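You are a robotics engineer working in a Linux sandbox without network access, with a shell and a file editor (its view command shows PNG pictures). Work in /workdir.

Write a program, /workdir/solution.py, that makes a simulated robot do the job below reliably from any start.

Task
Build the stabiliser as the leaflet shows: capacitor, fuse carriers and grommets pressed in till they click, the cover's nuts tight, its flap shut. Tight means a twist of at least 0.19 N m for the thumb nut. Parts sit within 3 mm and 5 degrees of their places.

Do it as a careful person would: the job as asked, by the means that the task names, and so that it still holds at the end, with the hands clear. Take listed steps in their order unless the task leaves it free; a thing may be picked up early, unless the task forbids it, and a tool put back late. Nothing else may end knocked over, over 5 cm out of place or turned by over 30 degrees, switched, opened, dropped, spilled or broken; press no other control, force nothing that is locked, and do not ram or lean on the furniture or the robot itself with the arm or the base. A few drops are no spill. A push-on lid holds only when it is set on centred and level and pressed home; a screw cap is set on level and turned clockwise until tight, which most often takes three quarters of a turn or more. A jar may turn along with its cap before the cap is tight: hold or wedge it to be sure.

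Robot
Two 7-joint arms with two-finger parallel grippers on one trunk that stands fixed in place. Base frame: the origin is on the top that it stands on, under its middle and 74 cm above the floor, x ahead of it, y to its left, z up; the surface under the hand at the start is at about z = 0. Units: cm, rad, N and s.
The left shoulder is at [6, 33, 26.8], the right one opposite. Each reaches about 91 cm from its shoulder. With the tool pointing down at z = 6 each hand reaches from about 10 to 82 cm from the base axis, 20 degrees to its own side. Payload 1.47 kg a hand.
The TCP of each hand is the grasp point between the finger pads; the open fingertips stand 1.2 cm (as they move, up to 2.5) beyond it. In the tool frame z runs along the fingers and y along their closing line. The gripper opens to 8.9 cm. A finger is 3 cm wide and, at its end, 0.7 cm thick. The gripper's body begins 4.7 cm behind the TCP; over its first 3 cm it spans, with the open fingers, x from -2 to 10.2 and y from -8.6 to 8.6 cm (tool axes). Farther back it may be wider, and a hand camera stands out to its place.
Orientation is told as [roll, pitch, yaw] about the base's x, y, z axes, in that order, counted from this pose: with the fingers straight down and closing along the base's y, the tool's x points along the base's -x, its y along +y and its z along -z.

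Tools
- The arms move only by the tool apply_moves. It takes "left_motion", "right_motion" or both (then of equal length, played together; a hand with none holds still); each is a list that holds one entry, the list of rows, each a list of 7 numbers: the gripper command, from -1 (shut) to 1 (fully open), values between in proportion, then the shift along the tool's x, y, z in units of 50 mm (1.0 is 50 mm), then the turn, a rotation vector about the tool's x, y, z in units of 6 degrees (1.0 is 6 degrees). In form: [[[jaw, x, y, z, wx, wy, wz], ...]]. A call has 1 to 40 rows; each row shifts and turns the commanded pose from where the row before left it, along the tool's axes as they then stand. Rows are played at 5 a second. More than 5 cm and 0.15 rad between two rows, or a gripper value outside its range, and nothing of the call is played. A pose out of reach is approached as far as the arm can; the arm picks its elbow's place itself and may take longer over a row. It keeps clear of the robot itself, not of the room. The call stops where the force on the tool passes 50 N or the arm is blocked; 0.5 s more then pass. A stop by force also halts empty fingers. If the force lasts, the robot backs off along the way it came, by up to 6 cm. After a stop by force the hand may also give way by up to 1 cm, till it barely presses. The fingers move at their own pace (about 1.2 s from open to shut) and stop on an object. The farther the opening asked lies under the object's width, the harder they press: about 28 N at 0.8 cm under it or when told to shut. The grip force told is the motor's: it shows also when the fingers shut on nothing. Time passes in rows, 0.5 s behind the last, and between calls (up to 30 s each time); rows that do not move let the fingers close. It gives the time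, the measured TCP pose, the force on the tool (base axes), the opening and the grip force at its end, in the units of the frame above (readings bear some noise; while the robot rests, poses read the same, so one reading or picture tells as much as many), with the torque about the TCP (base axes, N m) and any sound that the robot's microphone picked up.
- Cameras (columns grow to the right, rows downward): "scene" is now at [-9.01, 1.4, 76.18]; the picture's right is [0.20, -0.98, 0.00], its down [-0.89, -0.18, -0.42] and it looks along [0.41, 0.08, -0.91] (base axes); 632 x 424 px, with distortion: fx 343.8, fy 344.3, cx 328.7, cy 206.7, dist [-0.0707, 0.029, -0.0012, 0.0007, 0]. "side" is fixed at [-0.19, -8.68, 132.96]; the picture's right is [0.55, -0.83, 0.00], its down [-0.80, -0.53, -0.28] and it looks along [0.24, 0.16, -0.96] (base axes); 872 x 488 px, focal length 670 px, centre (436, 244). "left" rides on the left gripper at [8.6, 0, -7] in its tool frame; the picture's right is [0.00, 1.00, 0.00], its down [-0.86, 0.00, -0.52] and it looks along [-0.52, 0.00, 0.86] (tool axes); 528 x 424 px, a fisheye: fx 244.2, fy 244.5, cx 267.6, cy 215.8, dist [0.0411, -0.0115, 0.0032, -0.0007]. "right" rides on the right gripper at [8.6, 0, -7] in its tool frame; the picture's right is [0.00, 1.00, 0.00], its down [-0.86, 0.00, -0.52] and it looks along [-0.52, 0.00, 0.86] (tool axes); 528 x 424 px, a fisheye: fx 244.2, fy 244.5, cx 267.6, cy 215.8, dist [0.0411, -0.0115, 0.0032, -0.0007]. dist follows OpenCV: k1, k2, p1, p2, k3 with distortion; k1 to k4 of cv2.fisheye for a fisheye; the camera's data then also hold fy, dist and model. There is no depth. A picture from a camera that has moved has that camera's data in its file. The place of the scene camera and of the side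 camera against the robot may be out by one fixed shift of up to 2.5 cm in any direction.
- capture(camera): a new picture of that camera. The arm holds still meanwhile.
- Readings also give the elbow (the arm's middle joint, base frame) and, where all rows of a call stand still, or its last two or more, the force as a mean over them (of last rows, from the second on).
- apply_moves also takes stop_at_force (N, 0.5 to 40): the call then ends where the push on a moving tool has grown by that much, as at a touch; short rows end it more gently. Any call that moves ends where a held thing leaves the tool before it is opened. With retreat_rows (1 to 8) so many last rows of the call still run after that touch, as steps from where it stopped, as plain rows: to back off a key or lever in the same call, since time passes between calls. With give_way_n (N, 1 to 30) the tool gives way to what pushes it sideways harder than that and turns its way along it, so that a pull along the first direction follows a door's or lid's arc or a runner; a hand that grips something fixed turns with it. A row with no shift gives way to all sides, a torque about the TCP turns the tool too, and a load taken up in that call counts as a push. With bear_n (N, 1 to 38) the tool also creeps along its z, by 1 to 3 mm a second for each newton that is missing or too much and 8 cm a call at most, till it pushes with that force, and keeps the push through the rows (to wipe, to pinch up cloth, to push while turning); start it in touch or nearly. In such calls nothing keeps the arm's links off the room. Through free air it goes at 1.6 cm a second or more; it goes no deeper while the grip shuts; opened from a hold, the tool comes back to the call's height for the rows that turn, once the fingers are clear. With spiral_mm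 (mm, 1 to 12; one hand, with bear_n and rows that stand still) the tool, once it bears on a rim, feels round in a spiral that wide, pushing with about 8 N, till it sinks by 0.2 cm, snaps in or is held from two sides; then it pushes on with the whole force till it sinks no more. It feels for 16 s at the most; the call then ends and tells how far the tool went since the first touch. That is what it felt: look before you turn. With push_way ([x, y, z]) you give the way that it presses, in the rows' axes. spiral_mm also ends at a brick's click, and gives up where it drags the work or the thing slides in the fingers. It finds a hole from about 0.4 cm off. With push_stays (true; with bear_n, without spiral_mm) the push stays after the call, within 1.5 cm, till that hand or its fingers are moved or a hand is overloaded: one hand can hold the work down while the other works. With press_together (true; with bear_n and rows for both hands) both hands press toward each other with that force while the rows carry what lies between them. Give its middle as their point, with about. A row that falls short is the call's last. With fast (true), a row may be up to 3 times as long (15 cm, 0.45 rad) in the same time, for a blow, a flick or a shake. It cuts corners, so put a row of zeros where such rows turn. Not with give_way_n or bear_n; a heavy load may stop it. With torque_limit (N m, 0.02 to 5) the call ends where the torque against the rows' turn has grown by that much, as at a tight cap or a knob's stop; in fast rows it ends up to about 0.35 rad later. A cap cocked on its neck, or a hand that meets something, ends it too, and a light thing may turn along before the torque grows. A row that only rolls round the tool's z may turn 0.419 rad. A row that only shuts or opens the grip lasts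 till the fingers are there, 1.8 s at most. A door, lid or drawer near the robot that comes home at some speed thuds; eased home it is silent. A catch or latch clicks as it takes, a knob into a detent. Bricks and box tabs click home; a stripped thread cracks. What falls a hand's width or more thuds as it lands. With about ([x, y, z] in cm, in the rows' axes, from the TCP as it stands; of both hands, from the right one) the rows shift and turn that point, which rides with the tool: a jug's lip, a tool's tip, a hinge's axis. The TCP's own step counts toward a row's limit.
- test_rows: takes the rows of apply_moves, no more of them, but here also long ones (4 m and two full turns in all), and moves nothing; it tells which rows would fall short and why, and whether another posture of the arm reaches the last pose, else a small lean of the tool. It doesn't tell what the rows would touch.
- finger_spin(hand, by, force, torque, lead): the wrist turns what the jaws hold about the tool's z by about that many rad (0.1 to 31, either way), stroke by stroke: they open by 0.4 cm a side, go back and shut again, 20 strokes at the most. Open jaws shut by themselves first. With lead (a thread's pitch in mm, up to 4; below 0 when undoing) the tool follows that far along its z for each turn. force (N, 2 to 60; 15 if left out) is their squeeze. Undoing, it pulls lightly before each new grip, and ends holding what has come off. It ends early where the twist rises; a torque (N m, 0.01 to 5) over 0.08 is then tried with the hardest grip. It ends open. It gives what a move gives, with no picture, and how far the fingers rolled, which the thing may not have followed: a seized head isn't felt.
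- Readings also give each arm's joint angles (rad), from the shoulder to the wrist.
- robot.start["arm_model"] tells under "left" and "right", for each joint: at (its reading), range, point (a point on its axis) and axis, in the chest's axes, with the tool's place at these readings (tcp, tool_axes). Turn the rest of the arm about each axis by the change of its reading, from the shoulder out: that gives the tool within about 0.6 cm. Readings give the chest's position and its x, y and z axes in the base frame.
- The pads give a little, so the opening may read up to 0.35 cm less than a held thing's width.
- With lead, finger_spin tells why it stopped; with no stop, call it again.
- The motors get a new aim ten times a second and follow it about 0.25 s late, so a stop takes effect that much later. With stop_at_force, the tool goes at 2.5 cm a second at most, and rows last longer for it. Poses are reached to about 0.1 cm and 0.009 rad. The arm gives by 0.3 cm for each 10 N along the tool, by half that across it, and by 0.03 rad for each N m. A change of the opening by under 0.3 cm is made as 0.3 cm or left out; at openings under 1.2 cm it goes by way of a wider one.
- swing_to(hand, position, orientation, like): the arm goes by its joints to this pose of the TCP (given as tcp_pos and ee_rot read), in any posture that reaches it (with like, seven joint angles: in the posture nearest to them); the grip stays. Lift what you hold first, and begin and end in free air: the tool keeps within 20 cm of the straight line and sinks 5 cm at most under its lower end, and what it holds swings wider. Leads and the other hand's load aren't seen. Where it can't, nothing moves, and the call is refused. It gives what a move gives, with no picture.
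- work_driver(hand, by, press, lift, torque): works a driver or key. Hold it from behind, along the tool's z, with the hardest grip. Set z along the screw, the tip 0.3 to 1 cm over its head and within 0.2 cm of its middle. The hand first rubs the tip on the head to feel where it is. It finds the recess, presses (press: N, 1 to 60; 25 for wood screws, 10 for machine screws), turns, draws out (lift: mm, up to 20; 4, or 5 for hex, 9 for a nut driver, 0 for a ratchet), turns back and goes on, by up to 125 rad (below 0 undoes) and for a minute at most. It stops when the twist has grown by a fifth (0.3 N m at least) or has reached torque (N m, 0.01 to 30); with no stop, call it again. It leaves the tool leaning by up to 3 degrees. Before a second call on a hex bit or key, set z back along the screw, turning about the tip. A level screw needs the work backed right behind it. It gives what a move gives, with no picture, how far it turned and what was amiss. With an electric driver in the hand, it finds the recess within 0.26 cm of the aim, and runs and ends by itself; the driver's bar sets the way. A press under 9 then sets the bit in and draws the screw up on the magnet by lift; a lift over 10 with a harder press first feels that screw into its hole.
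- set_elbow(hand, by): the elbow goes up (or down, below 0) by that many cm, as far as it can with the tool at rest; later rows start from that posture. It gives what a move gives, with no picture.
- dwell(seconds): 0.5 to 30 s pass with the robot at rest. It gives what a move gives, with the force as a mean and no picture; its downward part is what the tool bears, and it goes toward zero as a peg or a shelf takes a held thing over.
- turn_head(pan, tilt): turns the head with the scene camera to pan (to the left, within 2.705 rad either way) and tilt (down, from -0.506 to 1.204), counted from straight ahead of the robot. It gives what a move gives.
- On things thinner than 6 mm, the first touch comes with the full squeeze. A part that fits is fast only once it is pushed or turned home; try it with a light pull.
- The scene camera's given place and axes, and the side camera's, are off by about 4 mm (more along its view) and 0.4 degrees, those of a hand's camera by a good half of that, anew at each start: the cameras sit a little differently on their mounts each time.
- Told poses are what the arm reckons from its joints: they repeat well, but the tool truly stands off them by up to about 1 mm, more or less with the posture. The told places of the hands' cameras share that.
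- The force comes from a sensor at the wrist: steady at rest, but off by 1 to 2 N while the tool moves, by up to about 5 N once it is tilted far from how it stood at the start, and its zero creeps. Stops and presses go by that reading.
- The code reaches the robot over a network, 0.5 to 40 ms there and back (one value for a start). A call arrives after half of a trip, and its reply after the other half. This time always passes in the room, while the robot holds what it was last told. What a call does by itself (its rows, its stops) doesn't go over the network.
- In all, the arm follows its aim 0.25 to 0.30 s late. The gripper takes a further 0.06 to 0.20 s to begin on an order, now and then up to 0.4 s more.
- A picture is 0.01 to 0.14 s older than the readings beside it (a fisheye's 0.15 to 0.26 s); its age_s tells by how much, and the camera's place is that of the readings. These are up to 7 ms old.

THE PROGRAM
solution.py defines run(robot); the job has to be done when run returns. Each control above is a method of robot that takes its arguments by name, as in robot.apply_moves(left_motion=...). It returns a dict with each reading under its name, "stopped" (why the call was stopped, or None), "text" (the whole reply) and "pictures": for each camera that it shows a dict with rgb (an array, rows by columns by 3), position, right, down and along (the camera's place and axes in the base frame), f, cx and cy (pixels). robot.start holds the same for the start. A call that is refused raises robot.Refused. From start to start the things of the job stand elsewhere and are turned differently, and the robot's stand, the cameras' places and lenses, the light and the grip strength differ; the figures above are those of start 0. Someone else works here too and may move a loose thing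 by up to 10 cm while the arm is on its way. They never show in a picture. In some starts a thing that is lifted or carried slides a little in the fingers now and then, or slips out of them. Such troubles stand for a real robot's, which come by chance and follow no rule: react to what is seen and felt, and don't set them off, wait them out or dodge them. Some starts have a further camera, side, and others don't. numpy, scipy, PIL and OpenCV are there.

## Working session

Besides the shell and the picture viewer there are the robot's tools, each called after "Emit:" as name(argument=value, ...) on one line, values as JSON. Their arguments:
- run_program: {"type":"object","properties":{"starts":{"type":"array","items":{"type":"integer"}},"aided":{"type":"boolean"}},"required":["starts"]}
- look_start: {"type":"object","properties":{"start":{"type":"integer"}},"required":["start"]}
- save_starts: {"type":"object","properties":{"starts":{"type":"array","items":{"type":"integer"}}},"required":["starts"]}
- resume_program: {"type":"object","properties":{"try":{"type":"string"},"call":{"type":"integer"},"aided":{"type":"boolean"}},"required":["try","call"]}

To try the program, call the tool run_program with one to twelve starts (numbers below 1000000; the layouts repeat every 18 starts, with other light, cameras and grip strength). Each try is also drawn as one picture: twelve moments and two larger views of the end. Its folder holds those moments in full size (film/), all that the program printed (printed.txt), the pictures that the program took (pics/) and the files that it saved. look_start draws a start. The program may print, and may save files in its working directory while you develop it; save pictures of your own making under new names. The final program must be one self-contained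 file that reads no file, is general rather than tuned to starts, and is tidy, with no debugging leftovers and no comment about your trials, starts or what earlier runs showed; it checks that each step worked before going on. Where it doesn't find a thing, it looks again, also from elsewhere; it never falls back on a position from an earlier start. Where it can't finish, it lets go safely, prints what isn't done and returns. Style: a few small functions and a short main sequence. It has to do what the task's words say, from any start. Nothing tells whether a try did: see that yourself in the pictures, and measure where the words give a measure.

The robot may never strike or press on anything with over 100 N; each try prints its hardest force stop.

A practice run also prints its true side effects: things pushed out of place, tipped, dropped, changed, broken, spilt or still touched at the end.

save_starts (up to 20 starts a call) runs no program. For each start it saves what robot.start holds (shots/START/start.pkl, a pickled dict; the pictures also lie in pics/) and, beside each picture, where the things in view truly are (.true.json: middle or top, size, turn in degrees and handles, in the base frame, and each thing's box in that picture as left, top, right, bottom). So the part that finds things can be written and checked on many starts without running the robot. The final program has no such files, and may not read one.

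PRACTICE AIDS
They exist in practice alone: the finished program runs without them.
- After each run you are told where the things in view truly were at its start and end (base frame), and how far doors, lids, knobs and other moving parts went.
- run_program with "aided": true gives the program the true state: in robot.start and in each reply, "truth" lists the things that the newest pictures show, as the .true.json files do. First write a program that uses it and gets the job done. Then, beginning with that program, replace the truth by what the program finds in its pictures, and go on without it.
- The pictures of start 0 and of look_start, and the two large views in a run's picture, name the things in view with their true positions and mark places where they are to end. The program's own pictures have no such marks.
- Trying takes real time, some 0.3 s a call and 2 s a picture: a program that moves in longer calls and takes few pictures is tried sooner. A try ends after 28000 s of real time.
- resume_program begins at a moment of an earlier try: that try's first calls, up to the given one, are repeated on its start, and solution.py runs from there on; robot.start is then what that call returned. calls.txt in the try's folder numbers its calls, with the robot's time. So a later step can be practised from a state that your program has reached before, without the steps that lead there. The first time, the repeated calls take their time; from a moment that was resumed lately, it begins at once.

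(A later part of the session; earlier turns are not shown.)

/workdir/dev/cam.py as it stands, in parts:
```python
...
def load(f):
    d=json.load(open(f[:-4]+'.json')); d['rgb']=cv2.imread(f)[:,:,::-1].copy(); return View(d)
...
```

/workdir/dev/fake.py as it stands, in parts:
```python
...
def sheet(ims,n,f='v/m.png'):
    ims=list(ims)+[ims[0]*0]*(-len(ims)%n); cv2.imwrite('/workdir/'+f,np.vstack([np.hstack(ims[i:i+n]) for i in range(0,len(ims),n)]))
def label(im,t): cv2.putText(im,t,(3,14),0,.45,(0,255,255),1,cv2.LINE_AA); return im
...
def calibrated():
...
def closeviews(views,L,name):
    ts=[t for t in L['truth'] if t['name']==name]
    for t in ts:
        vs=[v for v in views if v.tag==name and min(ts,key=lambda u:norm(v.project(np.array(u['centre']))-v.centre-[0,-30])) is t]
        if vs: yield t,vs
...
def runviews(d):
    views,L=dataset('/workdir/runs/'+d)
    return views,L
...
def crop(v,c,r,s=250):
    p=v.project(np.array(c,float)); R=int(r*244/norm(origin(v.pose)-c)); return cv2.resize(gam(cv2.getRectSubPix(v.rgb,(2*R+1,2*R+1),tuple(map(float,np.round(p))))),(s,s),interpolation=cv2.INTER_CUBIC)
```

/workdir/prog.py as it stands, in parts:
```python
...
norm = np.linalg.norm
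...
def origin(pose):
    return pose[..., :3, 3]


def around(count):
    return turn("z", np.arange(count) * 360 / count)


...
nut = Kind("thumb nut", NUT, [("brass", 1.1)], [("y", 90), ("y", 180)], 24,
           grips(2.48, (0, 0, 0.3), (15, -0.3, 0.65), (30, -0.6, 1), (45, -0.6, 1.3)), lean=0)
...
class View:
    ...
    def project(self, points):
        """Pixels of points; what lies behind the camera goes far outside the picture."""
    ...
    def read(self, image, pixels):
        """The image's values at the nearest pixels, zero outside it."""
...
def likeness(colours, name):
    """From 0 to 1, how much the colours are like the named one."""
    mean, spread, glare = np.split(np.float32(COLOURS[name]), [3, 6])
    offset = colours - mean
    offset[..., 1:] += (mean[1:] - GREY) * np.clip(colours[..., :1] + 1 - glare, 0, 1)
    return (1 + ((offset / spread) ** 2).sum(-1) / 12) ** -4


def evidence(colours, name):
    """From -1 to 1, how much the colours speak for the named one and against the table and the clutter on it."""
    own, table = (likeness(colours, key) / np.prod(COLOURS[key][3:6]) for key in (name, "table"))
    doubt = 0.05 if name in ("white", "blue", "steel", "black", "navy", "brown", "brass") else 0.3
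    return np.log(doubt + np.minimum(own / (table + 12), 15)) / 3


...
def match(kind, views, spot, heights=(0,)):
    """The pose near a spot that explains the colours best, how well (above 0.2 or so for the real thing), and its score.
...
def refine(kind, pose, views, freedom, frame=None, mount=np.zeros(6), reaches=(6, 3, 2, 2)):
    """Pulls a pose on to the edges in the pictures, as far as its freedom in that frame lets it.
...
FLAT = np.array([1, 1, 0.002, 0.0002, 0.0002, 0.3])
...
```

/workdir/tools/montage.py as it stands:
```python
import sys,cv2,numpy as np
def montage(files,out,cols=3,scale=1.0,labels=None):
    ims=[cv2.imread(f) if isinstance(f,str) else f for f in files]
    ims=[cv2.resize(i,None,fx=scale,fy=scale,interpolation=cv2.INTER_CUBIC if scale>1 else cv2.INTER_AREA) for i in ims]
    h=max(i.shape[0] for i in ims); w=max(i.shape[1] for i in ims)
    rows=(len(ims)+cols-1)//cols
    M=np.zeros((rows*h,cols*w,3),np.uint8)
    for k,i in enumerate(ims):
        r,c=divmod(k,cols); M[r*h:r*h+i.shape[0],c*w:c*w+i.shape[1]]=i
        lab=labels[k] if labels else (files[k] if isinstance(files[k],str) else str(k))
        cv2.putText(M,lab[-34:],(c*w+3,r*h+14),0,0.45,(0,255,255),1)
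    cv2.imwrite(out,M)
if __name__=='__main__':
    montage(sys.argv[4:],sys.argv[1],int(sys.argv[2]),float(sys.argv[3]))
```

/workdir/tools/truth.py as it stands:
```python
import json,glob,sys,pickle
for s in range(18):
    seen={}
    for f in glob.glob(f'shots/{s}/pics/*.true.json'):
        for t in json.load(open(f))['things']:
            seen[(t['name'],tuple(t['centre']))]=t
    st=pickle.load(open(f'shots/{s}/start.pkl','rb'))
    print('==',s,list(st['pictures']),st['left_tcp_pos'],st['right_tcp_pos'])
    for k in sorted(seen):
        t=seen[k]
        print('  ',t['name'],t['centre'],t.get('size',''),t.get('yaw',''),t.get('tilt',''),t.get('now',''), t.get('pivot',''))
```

```bash
cd /workdir; python tools/truth.py | grep -E "==|grommet" | cut -c1-120 | head -60; git -C /workdir status 2>/dev/null | head -2; ls runs/014_start4
```

```text
== 0 ['scene', 'right', 'left', 'side'] [40.46, 38.26, 34.03] [38.92, 3.88, 29.08]
   cable grommet [15.1, 10.0, 1.2] [2.4, 1.3, 2.4] 45.0 0  
   cable grommet [44.1, -0.6, 1.2] [2.4, 1.3, 2.4] -75.0 0  
== 1 ['scene', 'right', 'left', 'side'] [41.09, 38.96, 25.83] [45.99, 5.27, 26.87]
   cable grommet [6.2, 19.9, 1.2] [2.4, 1.3, 2.4] 73.0 0  
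   cable grommet [42.3, 40.4, 1.2] [2.4, 1.3, 2.4] 170.0 0  
== 2 ['scene', 'right', 'left', 'side'] [42.36, 18.65, 29.7] [37.12, -12.57, 34.52]
   cable grommet [39.6, 32.4, 1.2] [2.4, 1.3, 2.4] 33.0 0  
   cable grommet [41.4, -6.3, 1.2] [2.4, 1.3, 2.4] 157.0 0  
== 3 ['scene', 'right', 'left', 'side'] [42.98, 35.87, 29.58] [38.96, -4.56, 29.2]
   cable grommet [30.7, 18.2, 1.2] [2.4, 1.3, 2.4] 54.0 0  
   cable grommet [34.7, 41.5, 1.2] [2.4, 1.3, 2.4] 119.0 0  
== 4 ['scene', 'right', 'left', 'side'] [40.36, 51.69, 36.49] [38.92, 4.42, 31.89]
   cable grommet [20.8, 27.7, 1.2] [2.4, 1.3, 2.4] 51.0 0  
   cable grommet [44.7, 34.9, 1.2] [2.4, 1.3, 2.4] -104.0 0  
== 5 ['scene', 'right', 'left', 'side'] [37.87, 10.14, 30.45] [33.69, -19.92, 34.66]
   cable grommet [33.4, -3.9, 1.2] [2.4, 1.3, 2.4] -4.0 0  
   cable grommet [44.5, -1.9, 1.2] [2.4, 1.3, 2.4] -75.0 0  
== 6 ['scene', 'right', 'left', 'side'] [46.18, -2.62, 35.83] [36.45, -47.48, 36.24]
   cable grommet [25.6, 5.7, 1.2] [2.4, 1.3, 2.4] 6.0 0  
   cable grommet [48.7, -5.8, 1.2] [2.4, 1.3, 2.4] 10.0 0  
== 7 ['scene', 'right', 'left', 'side'] [36.83, 28.07, 32.58] [37.89, -9.92, 30.93]
   cable grommet [17.0, 21.6, 1.2] [2.4, 1.3, 2.4] -102.0 0  
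   cable grommet [34.8, 27.1, 1.2] [2.4, 1.3, 2.4] -28.0 0  
== 8 ['scene', 'right', 'left', 'side'] [37.57, 11.0, 31.23] [39.97, -23.26, 28.5]
   cable grommet [29.0, 14.9, 1.2] [2.4, 1.3, 2.4] 129.0 0  
   cable grommet [43.0, 30.3, 1.2] [2.4, 1.3, 2.4] -134.0 0  
== 9 ['scene', 'right', 'left', 'side'] [41.63, 20.18, 26.32] [43.43, -16.0, 28.53]
   cable grommet [25.1, 24.0, 1.2] [2.4, 1.3, 2.4] 86.0 0  
   cable grommet [46.7, -1.3, 1.2] [2.4, 1.3, 2.4] 34.0 0  
== 10 ['scene', 'right', 'left', 'side'] [36.72, 13.58, 31.12] [42.67, -18.08, 30.69]
   cable grommet [37.6, 21.4, 1.2] [2.4, 1.3, 2.4] 109.0 0  
   cable grommet [43.2, -11.9, 1.2] [2.4, 1.3, 2.4] -1.0 0  
== 11 ['scene', 'right', 'left', 'side'] [37.06, 12.72, 35.81] [36.22, -14.92, 34.92]
   cable grommet [16.1, 4.3, 1.2] [2.4, 1.3, 2.4] 103.0 0  
   cable grommet [17.9, -0.1, 1.2] [2.4, 1.3, 2.4] 138.0 0  
== 12 ['scene', 'right', 'left', 'side'] [40.48, 22.36, 32.81] [52.97, -9.8, 26.03]
   cable grommet [18.9, 14.4, 1.2] [2.4, 1.3, 2.4] 131.0 0  
   cable grommet [32.6, -8.4, 1.2] [2.4, 1.3, 2.4] -80.0 0  
== 13 ['scene', 'right', 'left', 'side'] [40.64, 33.0, 25.61] [38.85, -5.33, 29.57]
   cable grommet [23.8, 29.2, 1.2] [2.4, 1.3, 2.4] 14.0 0  
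   cable grommet [30.3, 37.7, 1.2] [2.4, 1.3, 2.4] 75.0 0  
== 14 ['scene', 'right', 'left', 'side'] [37.92, 9.68, 35.46] [34.26, -18.93, 34.29]
   cable grommet [25.7, 9.5, 1.2] [2.4, 1.3, 2.4] 164.0 0  
   cable grommet [32.4, 5.1, 1.2] [2.4, 1.3, 2.4] 140.0 0  
== 15 ['scene', 'right', 'left', 'side'] [33.65, 20.03, 35.55] [37.19, -12.25, 31.58]
   cable grommet [10.5, -3.0, 1.2] [2.4, 1.3, 2.4] 143.0 0  
   cable grommet [17.9, 16.3, 1.2] [2.4, 1.3, 2.4] 76.0 0  
== 16 ['scene', 'right', 'left', 'side'] [38.4, 7.92, 36.14] [37.66, -26.92, 36.09]
   cable grommet [38.4, 19.1, 1.2] [2.4, 1.3, 2.4] -87.0 0  
   cable grommet [48.2, -20.6, 1.2] [2.4, 1.3, 2.4] -63.0 0  
== 17 ['scene', 'right', 'left', 'side'] [38.49, 6.88, 36.43] [39.65, -23.85, 31.92]
   cable grommet [11.9, 0.9, 1.2] [2.4, 1.3, 2.4] 128.0 0  
   cable grommet [35.4, 5.3, 1.2] [2.4, 1.3, 2.4] -49.0 0  
calls.txt
film
film.png
log.pkl
log.txt
pics
printed.txt
prog_used.py
solution.py
```

```bash
cd /workdir
for r in 016 017 018 019; do echo $r; tools/py - <<E
from fake import *
try:
    views,L=runviews('${r}_start4')
    for v in views:
        ts=[t for t in v.truth if t['name']=='thumb nut']
        print(v.n,v.side,v.caller,v.held and v.held[0],[(t['centre'],t.get('tilt')) for t in ts])
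except Exception as e: print(e)
E
done 2>&1 | cut -c1-170; grep -n "tag" dev/*.py | head -3
```

```text
016
4 right look None [([37.4, -13.9, 0.7], 0), ([43.8, -15.3, 0.7], 0)]
12 right main None [([37.4, -13.9, 0.7], 0), ([21.8, -15.3, 14.8], 130)]
18 left look None [([37.4, -13.9, 0.7], 0), ([12.2, -21.5, 0.7], 180)]
20 left look None [([37.4, -13.9, 0.7], 0), ([12.2, -21.5, 0.7], 180)]
22 left look None [([37.4, -13.9, 0.7], 0), ([12.2, -21.5, 0.7], 180)]
24 left look None [([37.4, -13.9, 0.7], 0), ([12.2, -21.5, 0.7], 180)]
26 left look None [([37.4, -13.9, 0.7], 0), ([12.2, -21.5, 0.7], 180)]
29 right look None [([37.4, -13.9, 0.7], 0), ([12.2, -21.5, 0.7], 180)]
31 right look None [([37.4, -13.9, 0.7], 0), ([12.2, -21.5, 0.7], 180)]
33 right look None [([37.4, -13.9, 0.7], 0), ([12.2, -21.5, 0.7], 180)]
35 right look None [([37.4, -13.9, 0.7], 0), ([12.2, -21.5, 0.7], 180)]
37 right look None [([37.4, -13.9, 0.7], 0), ([12.2, -21.5, 0.7], 180)]
39 right look None [([37.4, -13.9, 0.7], 0), ([12.2, -21.5, 0.7], 180)]
41 right look None [([37.4, -13.9, 0.7], 0), ([12.2, -21.5, 0.7], 180)]
43 right look None [([37.4, -13.9, 0.7], 0), ([12.2, -21.5, 0.7], 180)]
45 right look None [([37.4, -13.9, 0.7], 0), ([12.2, -21.5, 0.7], 180)]
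47 right look None [([37.4, -13.9, 0.7], 0), ([12.2, -21.5, 0.7], 180)]
49 right pick None [([37.4, -13.9, 0.7], 0), ([12.2, -21.5, 0.7], 180)]
55 right check_hold thumb nut [([24.5, 5.7, 16.9], 0), ([12.2, -21.5, 0.7], 180)]
61 right check_hold thumb nut [([24.5, 5.6, 17.0], 0), ([12.2, -21.5, 0.7], 180)]
69 right look None [([22.6, 5.0, 7.9], 0), ([12.2, -21.5, 0.7], 180)]
017
3 right look None [([22.6, 5.0, 7.9], 0), ([14.8, -20.0, 0.7], 180)]
5 right look None [([22.6, 5.0, 7.9], 0), ([14.8, -20.0, 0.7], 180)]
8 right look None [([22.6, 5.0, 7.9], 0), ([14.8, -20.0, 0.7], 180)]
10 right look None [([22.6, 5.0, 7.9], 0), ([14.8, -20.0, 0.7], 180)]
12 right look None [([22.6, 5.0, 7.9], 0), ([14.8, -20.0, 0.7], 180)]
16 left pick None [([22.6, 5.0, 7.9], 0), ([14.8, -20.0, 0.7], 180)]
018
[Errno 2] No such file or directory: '/workdir/runs/018_start4/log.pkl'
019
3 left look None [([22.6, 5.0, 7.9], 0), ([14.8, -20.0, 0.7], 180)]
5 left look None [([22.6, 5.0, 7.9], 0), ([14.8, -20.0, 0.7], 180)]
7 left pick None [([22.6, 5.0, 7.9], 0), ([14.8, -20.0, 0.7], 180)]
16 left check_hold thumb nut [([22.6, 5.0, 7.9], 0), ([17.0, -12.0, 7.7], 180)]
22 left look None [([22.6, 5.0, 7.9], 0), ([16.7, -11.8, 0.7], 180)]
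24 left look None [([22.6, 5.0, 7.9], 0), ([16.7, -11.8, 0.7], 180)]
26 left pick None [([22.6, 5.0, 7.9], 0), ([16.7, -11.8, 0.7], 180)]
32 left check_hold thumb nut [([22.6, 5.0, 7.9], 0), ([43.2, 7.5, 16.9], 180)]
38 left check_hold thumb nut [([22.6, 5.0, 7.9], 0), ([43.3, 7.5, 16.9], 179)]
44 left check_hold thumb nut [([22.6, 5.0, 7.9], 0), ([43.2, 7.5, 17.0], 180)]
52 left look None [([22.6, 5.0, 7.9], 0), ([41.8, 6.0, 7.6], 180)]
dev/fake.py:3:from montage import montage
dev/fake.py:49:        sv=[v for v in views if v.tag=='survey']
dev/fake.py:53:                vs=[v for v in views if v.tag=='stabiliser case' and v.side==side]
```

```bash
cd /workdir; cat > /tmp/nutset.py <<'E'
from fake import *
S=[]
for d,views,L in calibrated():
    for t,vs in closeviews(views,L,'thumb nut'):
        S.append((d,np.array(t['centre']),t.get('tilt'),vs[:2]))
for r,prs in (('016',[(18,20),(22,24),(29,31),(33,35),(37,39),(41,43)]),('017',[(3,5),(8,10)]),('019',[(3,5),(22,24)])):
    views,L=runviews(r+'_start4')
    for pr in prs:
        vs=[v for v in views if v.n in pr]
        ts=[t for t in vs[0].truth if t['name']=='thumb nut' and t['centre'][2]<1]
        t=min(ts,key=lambda u:norm(vs[0].project(np.array(u['centre']))-vs[0].centre-[0,-30]))
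        S.append((r,np.array(t['centre']),t.get('tilt'),vs))
pickle.dump(S,open('/tmp/nutset.pkl','wb'))
E
tools/py /tmp/nutset.py; cat > /tmp/t.py <<'E'
from fake import *
import copy
S=pickle.load(open('/tmp/nutset.pkl','rb')); ims=[]
for d,c,tilt,vs in S:
    out=[]
    for r in (0,2):
        k=copy.copy(nut); k.rests=nut.rests[r:r+1]
        p,q,s=match(k,vs,c); p2,sh,_=refine(k,p,vs,FLAT); out+=[q,s/1.15,sh]
    ang=[np.degrees(np.arccos((origin(v.pose)-c)[2]/norm(origin(v.pose)-c))) for v in vs]
    print(d[-7:],c,tilt,np.round(ang),np.round([norm(origin(v.pose)-c) for v in vs]),'up q %.2f s %.0f sh %.2f | down q %.2f s %.0f sh %.2f'%tuple(out))
    ims+=[label(crop(v,c,2.2,120),f'{d[-2:]} {tilt}') for v in vs]
sheet(ims,12)
E
tools/py /tmp/t.py
```

```text
start21 [30.1 -8.6  0.7] 0 [22. 22.] [19. 19.] up q 0.46 s 109 sh 0.57 | down q 0.36 s 82 sh 0.39
start21 [ 36.1 -17.1   0.7] 0 [ 7. 22.] [19. 19.] up q 0.49 s 112 sh 0.53 | down q 0.43 s 94 sh 0.39
start23 [ 21.5 -45.7   0.7] 0 [8. 8.] [19. 19.] up q 0.59 s 133 sh 0.87 | down q 0.59 s 131 sh 0.82
start23 [ 43.  -31.3   0.7] 0 [23. 23.] [19. 19.] up q -0.41 s -95 sh 0.22 | down q -0.42 s -93 sh 0.16
start18 [35.4 -2.3  0.7] 0 [24. 24.] [21. 21.] up q 0.53 s 127 sh 0.81 | down q 0.51 s 114 sh 0.51
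start18 [19.6  7.4  0.7] 0 [ 7. 22.] [21. 21.] up q 0.50 s 115 sh 0.72 | down q 0.48 s 106 sh 0.48
start20 [ 40.4 -16.    0.7] 0 [23. 24.] [22. 22.] up q 0.51 s 120 sh 0.81 | down q 0.44 s 103 sh 0.48
start20 [ 50.1 -19.3   0.7] 0 [23. 24.] [22. 22.] up q 0.41 s 96 sh 0.83 | down q 0.38 s 85 sh 0.45
start24 [ 26.4 -60.3   0.7] 0 [24. 24.] [21. 21.] up q 0.44 s 103 sh 0.48 | down q 0.51 s 116 sh 0.38
start24 [ 57.4 -46.    0.7] 0 [24. 24.] [21. 21.] up q 0.44 s 103 sh 0.48 | down q 0.50 s 115 sh 0.38
start26 [ 43.4 -15.1   0.7] 0 [22. 22.] [21. 21.] up q 0.55 s 128 sh 0.70 | down q 0.49 s 111 sh 0.43
start26 [ 58.  -33.2   0.7] 0 [22. 23.] [21. 21.] up q 0.48 s 115 sh 0.53 | down q 0.42 s 95 sh 0.40
start27 [ 44.5 -40.2   0.7] 0 [22. 22.] [21. 21.] up q 0.60 s 142 sh 0.46 | down q 0.58 s 132 sh 0.45
start27 [ 39.5 -12.5   0.7] 0 [22. 22.] [21. 21.] up q 0.56 s 132 sh 0.91 | down q 0.55 s 125 sh 0.55
start28 [ 43.9 -28.    0.7] 0 [24. 23.] [21. 21.] up q 0.52 s 121 sh 0.77 | down q 0.50 s 113 sh 0.49
start28 [ 38.  -10.2   0.7] 0 [23. 23.] [21. 21.] up q 0.57 s 132 sh 0.69 | down q 0.50 s 113 sh 0.45
start30 [47.8  5.   0.7] 0 [23. 23.] [21. 21.] up q 0.22 s 51 sh 0.61 | down q 0.18 s 43 sh 0.41
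start30 [ 41.2 -13.1   0.7] 0 [23. 23.] [21. 21.] up q 0.55 s 128 sh 0.85 | down q 0.55 s 123 sh 0.52
start31 [36.9  7.8  0.7] 0 [23. 23.] [21. 21.] up q 0.53 s 127 sh 0.65 | down q 0.46 s 103 sh 0.46
start31 [ 43.2 -42.5   0.7] 0 [ 7. 23.] [21. 21.] up q 0.58 s 131 sh 0.81 | down q 0.59 s 133 sh 0.71
start32 [ 49.2 -26.1   0.7] 0 [23. 23.] [21. 21.] up q 0.43 s 100 sh 0.57 | down q 0.42 s 97 sh 0.51
start32 [ 43.6 -10.6   0.7] 0 [ 7. 23.] [21. 21.] up q 0.54 s 123 sh 0.63 | down q 0.49 s 108 sh 0.53
start33 [43.3  1.7  0.7] 0 [24. 21.] [21. 21.] up q 0.47 s 112 sh 0.66 | down q 0.52 s 118 sh 0.60
start33 [ 46.6 -15.8   0.7] 0 [ 8. 22.] [21. 21.] up q 0.55 s 125 sh 0.63 | down q 0.52 s 117 sh 0.50
start35 [  0.8 -18.7   0.7] 0 [22.] [21.] up q 0.58 s 70 sh 0.91 | down q 0.59 s 68 sh 0.69
start35 [ 28.8 -39.    0.7] 0 [ 8. 23.] [21. 21.] up q 0.23 s 54 sh 0.54 | down q 0.21 s 46 sh 0.37
016 [ 37.4 -13.9   0.7] 0 [45. 55.] [45. 58.] up q 0.43 s 57 sh 0.85 | down q 0.43 s 55 sh 0.80
016 [ 37.4 -13.9   0.7] 0 [53. 46.] [56. 46.] up q 0.33 s 90 sh 0.38 | down q 0.34 s 93 sh 0.66
016 [ 37.4 -13.9   0.7] 0 [16. 15.] [34. 34.] up q 0.60 s 142 sh 0.90 | down q 0.59 s 139 sh 0.77
016 [ 37.4 -13.9   0.7] 0 [36. 37.] [41. 41.] up q 0.12 s 15 sh 0.86 | down q 0.09 s 11 sh 0.90
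016 [ 12.2 -21.5   0.7] 180 [ 9. 62.] [33. 36.] up q 0.55 s 63 sh 0.94 | down q 0.55 s 63 sh 0.95
016 [ 37.4 -13.9   0.7] 0 [23. 23.] [19. 19.] up q 0.33 s 80 sh 0.82 | down q 0.34 s 77 sh 0.44
017 [ 14.8 -20.    0.7] 180 [ 6. 19.] [17. 16.] up q 0.47 s 108 sh 0.50 | down q 0.49 s 107 sh 0.48
017 [ 14.8 -20.    0.7] 180 [20. 15.] [16. 17.] up q 0.42 s 98 sh 0.51 | down q 0.46 s 101 sh 0.60
019 [ 14.8 -20.    0.7] 180 [8. 9.] [18. 19.] up q 0.59 s 131 sh 0.63 | down q 0.60 s 128 sh 0.65
019 [ 16.7 -11.8   0.7] 180 [25. 23.] [19. 18.] up q 0.45 s 106 sh 0.48 | down q 0.56 s 126 sh 0.54
```

View /workdir/v/m.png

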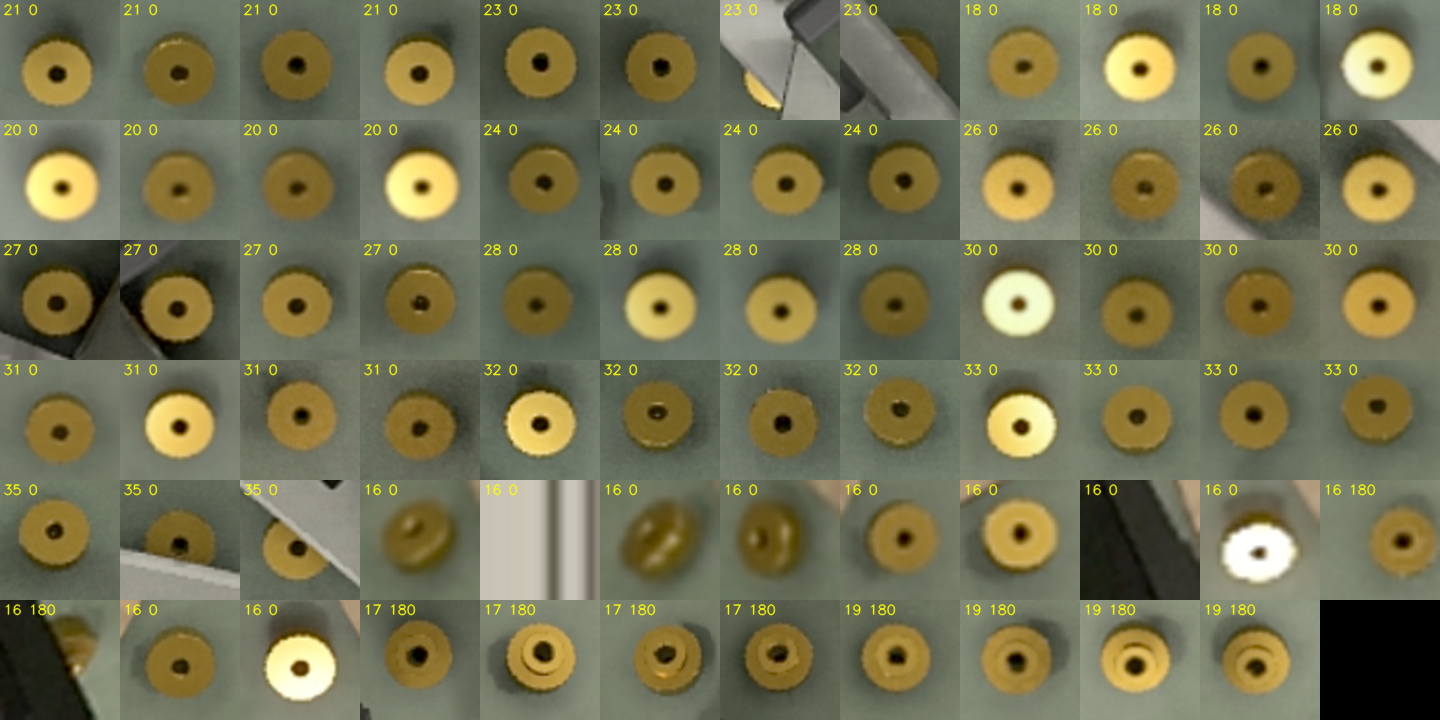

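```bash
cd /workdir; cat > /tmp/t.py <<'E'
from fake import *
S=pickle.load(open('/tmp/nutset.pkl','rb')); rows=[]
for d,c,tilt,vs in S:
    if tilt: continue
    for v in vs:
        px=v.project(c+[0,0,.7]+.8*around(12)[:,:3,0])
        if not v.read(v.clear,px).all(): continue
        col=np.median(v.read(v.colour,px),0); rgb=np.median(v.read(v.rgb,px),0)
        rows.append([*col,*rgb,likeness(np.float32(col[None]),'brass')[0],evidence(np.float32(col[None]),'brass')[0]])
rows=np.array(rows); rows=rows[np.argsort(rows[:,0])]
for r in rows[::2]: print(r)
print(rows[-5:])
E
tools/py /tmp/t.py
```

```text
[-0.89  0.16  0.4  53.   40.   10.5   0.3   0.42]
[-0.53  0.23  0.54 68.5  53.   12.    0.68  0.69]
[-0.43  0.29  0.67 80.   60.   13.    0.44  0.54]
[-0.4   0.29  0.67 81.5  59.5  13.    0.46  0.56]
[-0.39  0.28  0.67 97.   70.   15.    0.49  0.58]
[-0.33  0.26  0.65 72.   55.5  13.    0.62  0.66]
[-0.3   0.26  0.64 90.   66.   15.5   0.64  0.67]
[-0.28  0.27  0.66 86.5  65.   14.    0.58  0.64]
[-0.27  0.26  0.65 82.   61.   14.5   0.65  0.68]
[ -0.21   0.22   0.59 113.    81.5   22.     0.87   0.77]
[-0.21  0.24  0.62 99.   76.   21.    0.79  0.74]
[ -0.18   0.25   0.64 109.5   81.5   20.5    0.73   0.72]
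[-0.17  0.27  0.66 83.   61.5  14.    0.63  0.67]
[-0.15  0.27  0.64 99.   73.5  18.    0.69  0.69]
[ -0.11   0.26   0.64 102.5   75.5   19.     0.72   0.71]
[ -0.05   0.27   0.66 103.5   77.5   19.     0.65   0.68]
[ -0.05   0.25   0.64 121.5   89.    23.     0.77   0.73]
[  0.04   0.23   0.62 112.5   86.5   25.5    0.89   0.78]
[  0.15   0.25   0.64 120.5   88.    23.     0.77   0.73]
[  0.23   0.22   0.61 122.5   94.    27.     0.93   0.79]
[  0.25   0.25   0.62 151.5  120.    37.     0.83   0.76]
[ 0.28 -0.13 -0.   73.   73.   66.5   0.   -0.93]
[  0.35   0.24   0.59 200.5  149.5   46.     0.89   0.78]
[  0.55   0.24   0.56 233.5  179.5   59.5    0.42   0.53]
[  0.56   0.22   0.48 255.   219.    82.5    0.59   0.64]
[  0.63  -0.13  -0.   114.   113.   102.5    0.03  -0.73]
[  0.79   0.22   0.58 219.   172.5   56.     0.1    0.07]
[  0.85   0.16   0.37 248.5  220.5   99.5    0.33   0.45]
[  1.12   0.02   0.1  254.   254.   174.5    0.39  -0.15]
[  1.35  -0.15  -0.07 255.   255.   250.     0.34   0.27]
[[  0.85   0.16   0.37 248.5  220.5   99.5    0.33   0.45]
 [  0.87   0.24   0.46 255.   225.    89.     0.09   0.04]
 [  1.12   0.02   0.1  254.   254.   174.5    0.39  -0.15]
 [  1.2    0.02   0.07 238.5  251.   178.5    0.31  -0.35]
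 [  1.35  -0.15  -0.07 255.   255.   250.     0.34   0.27]]
```

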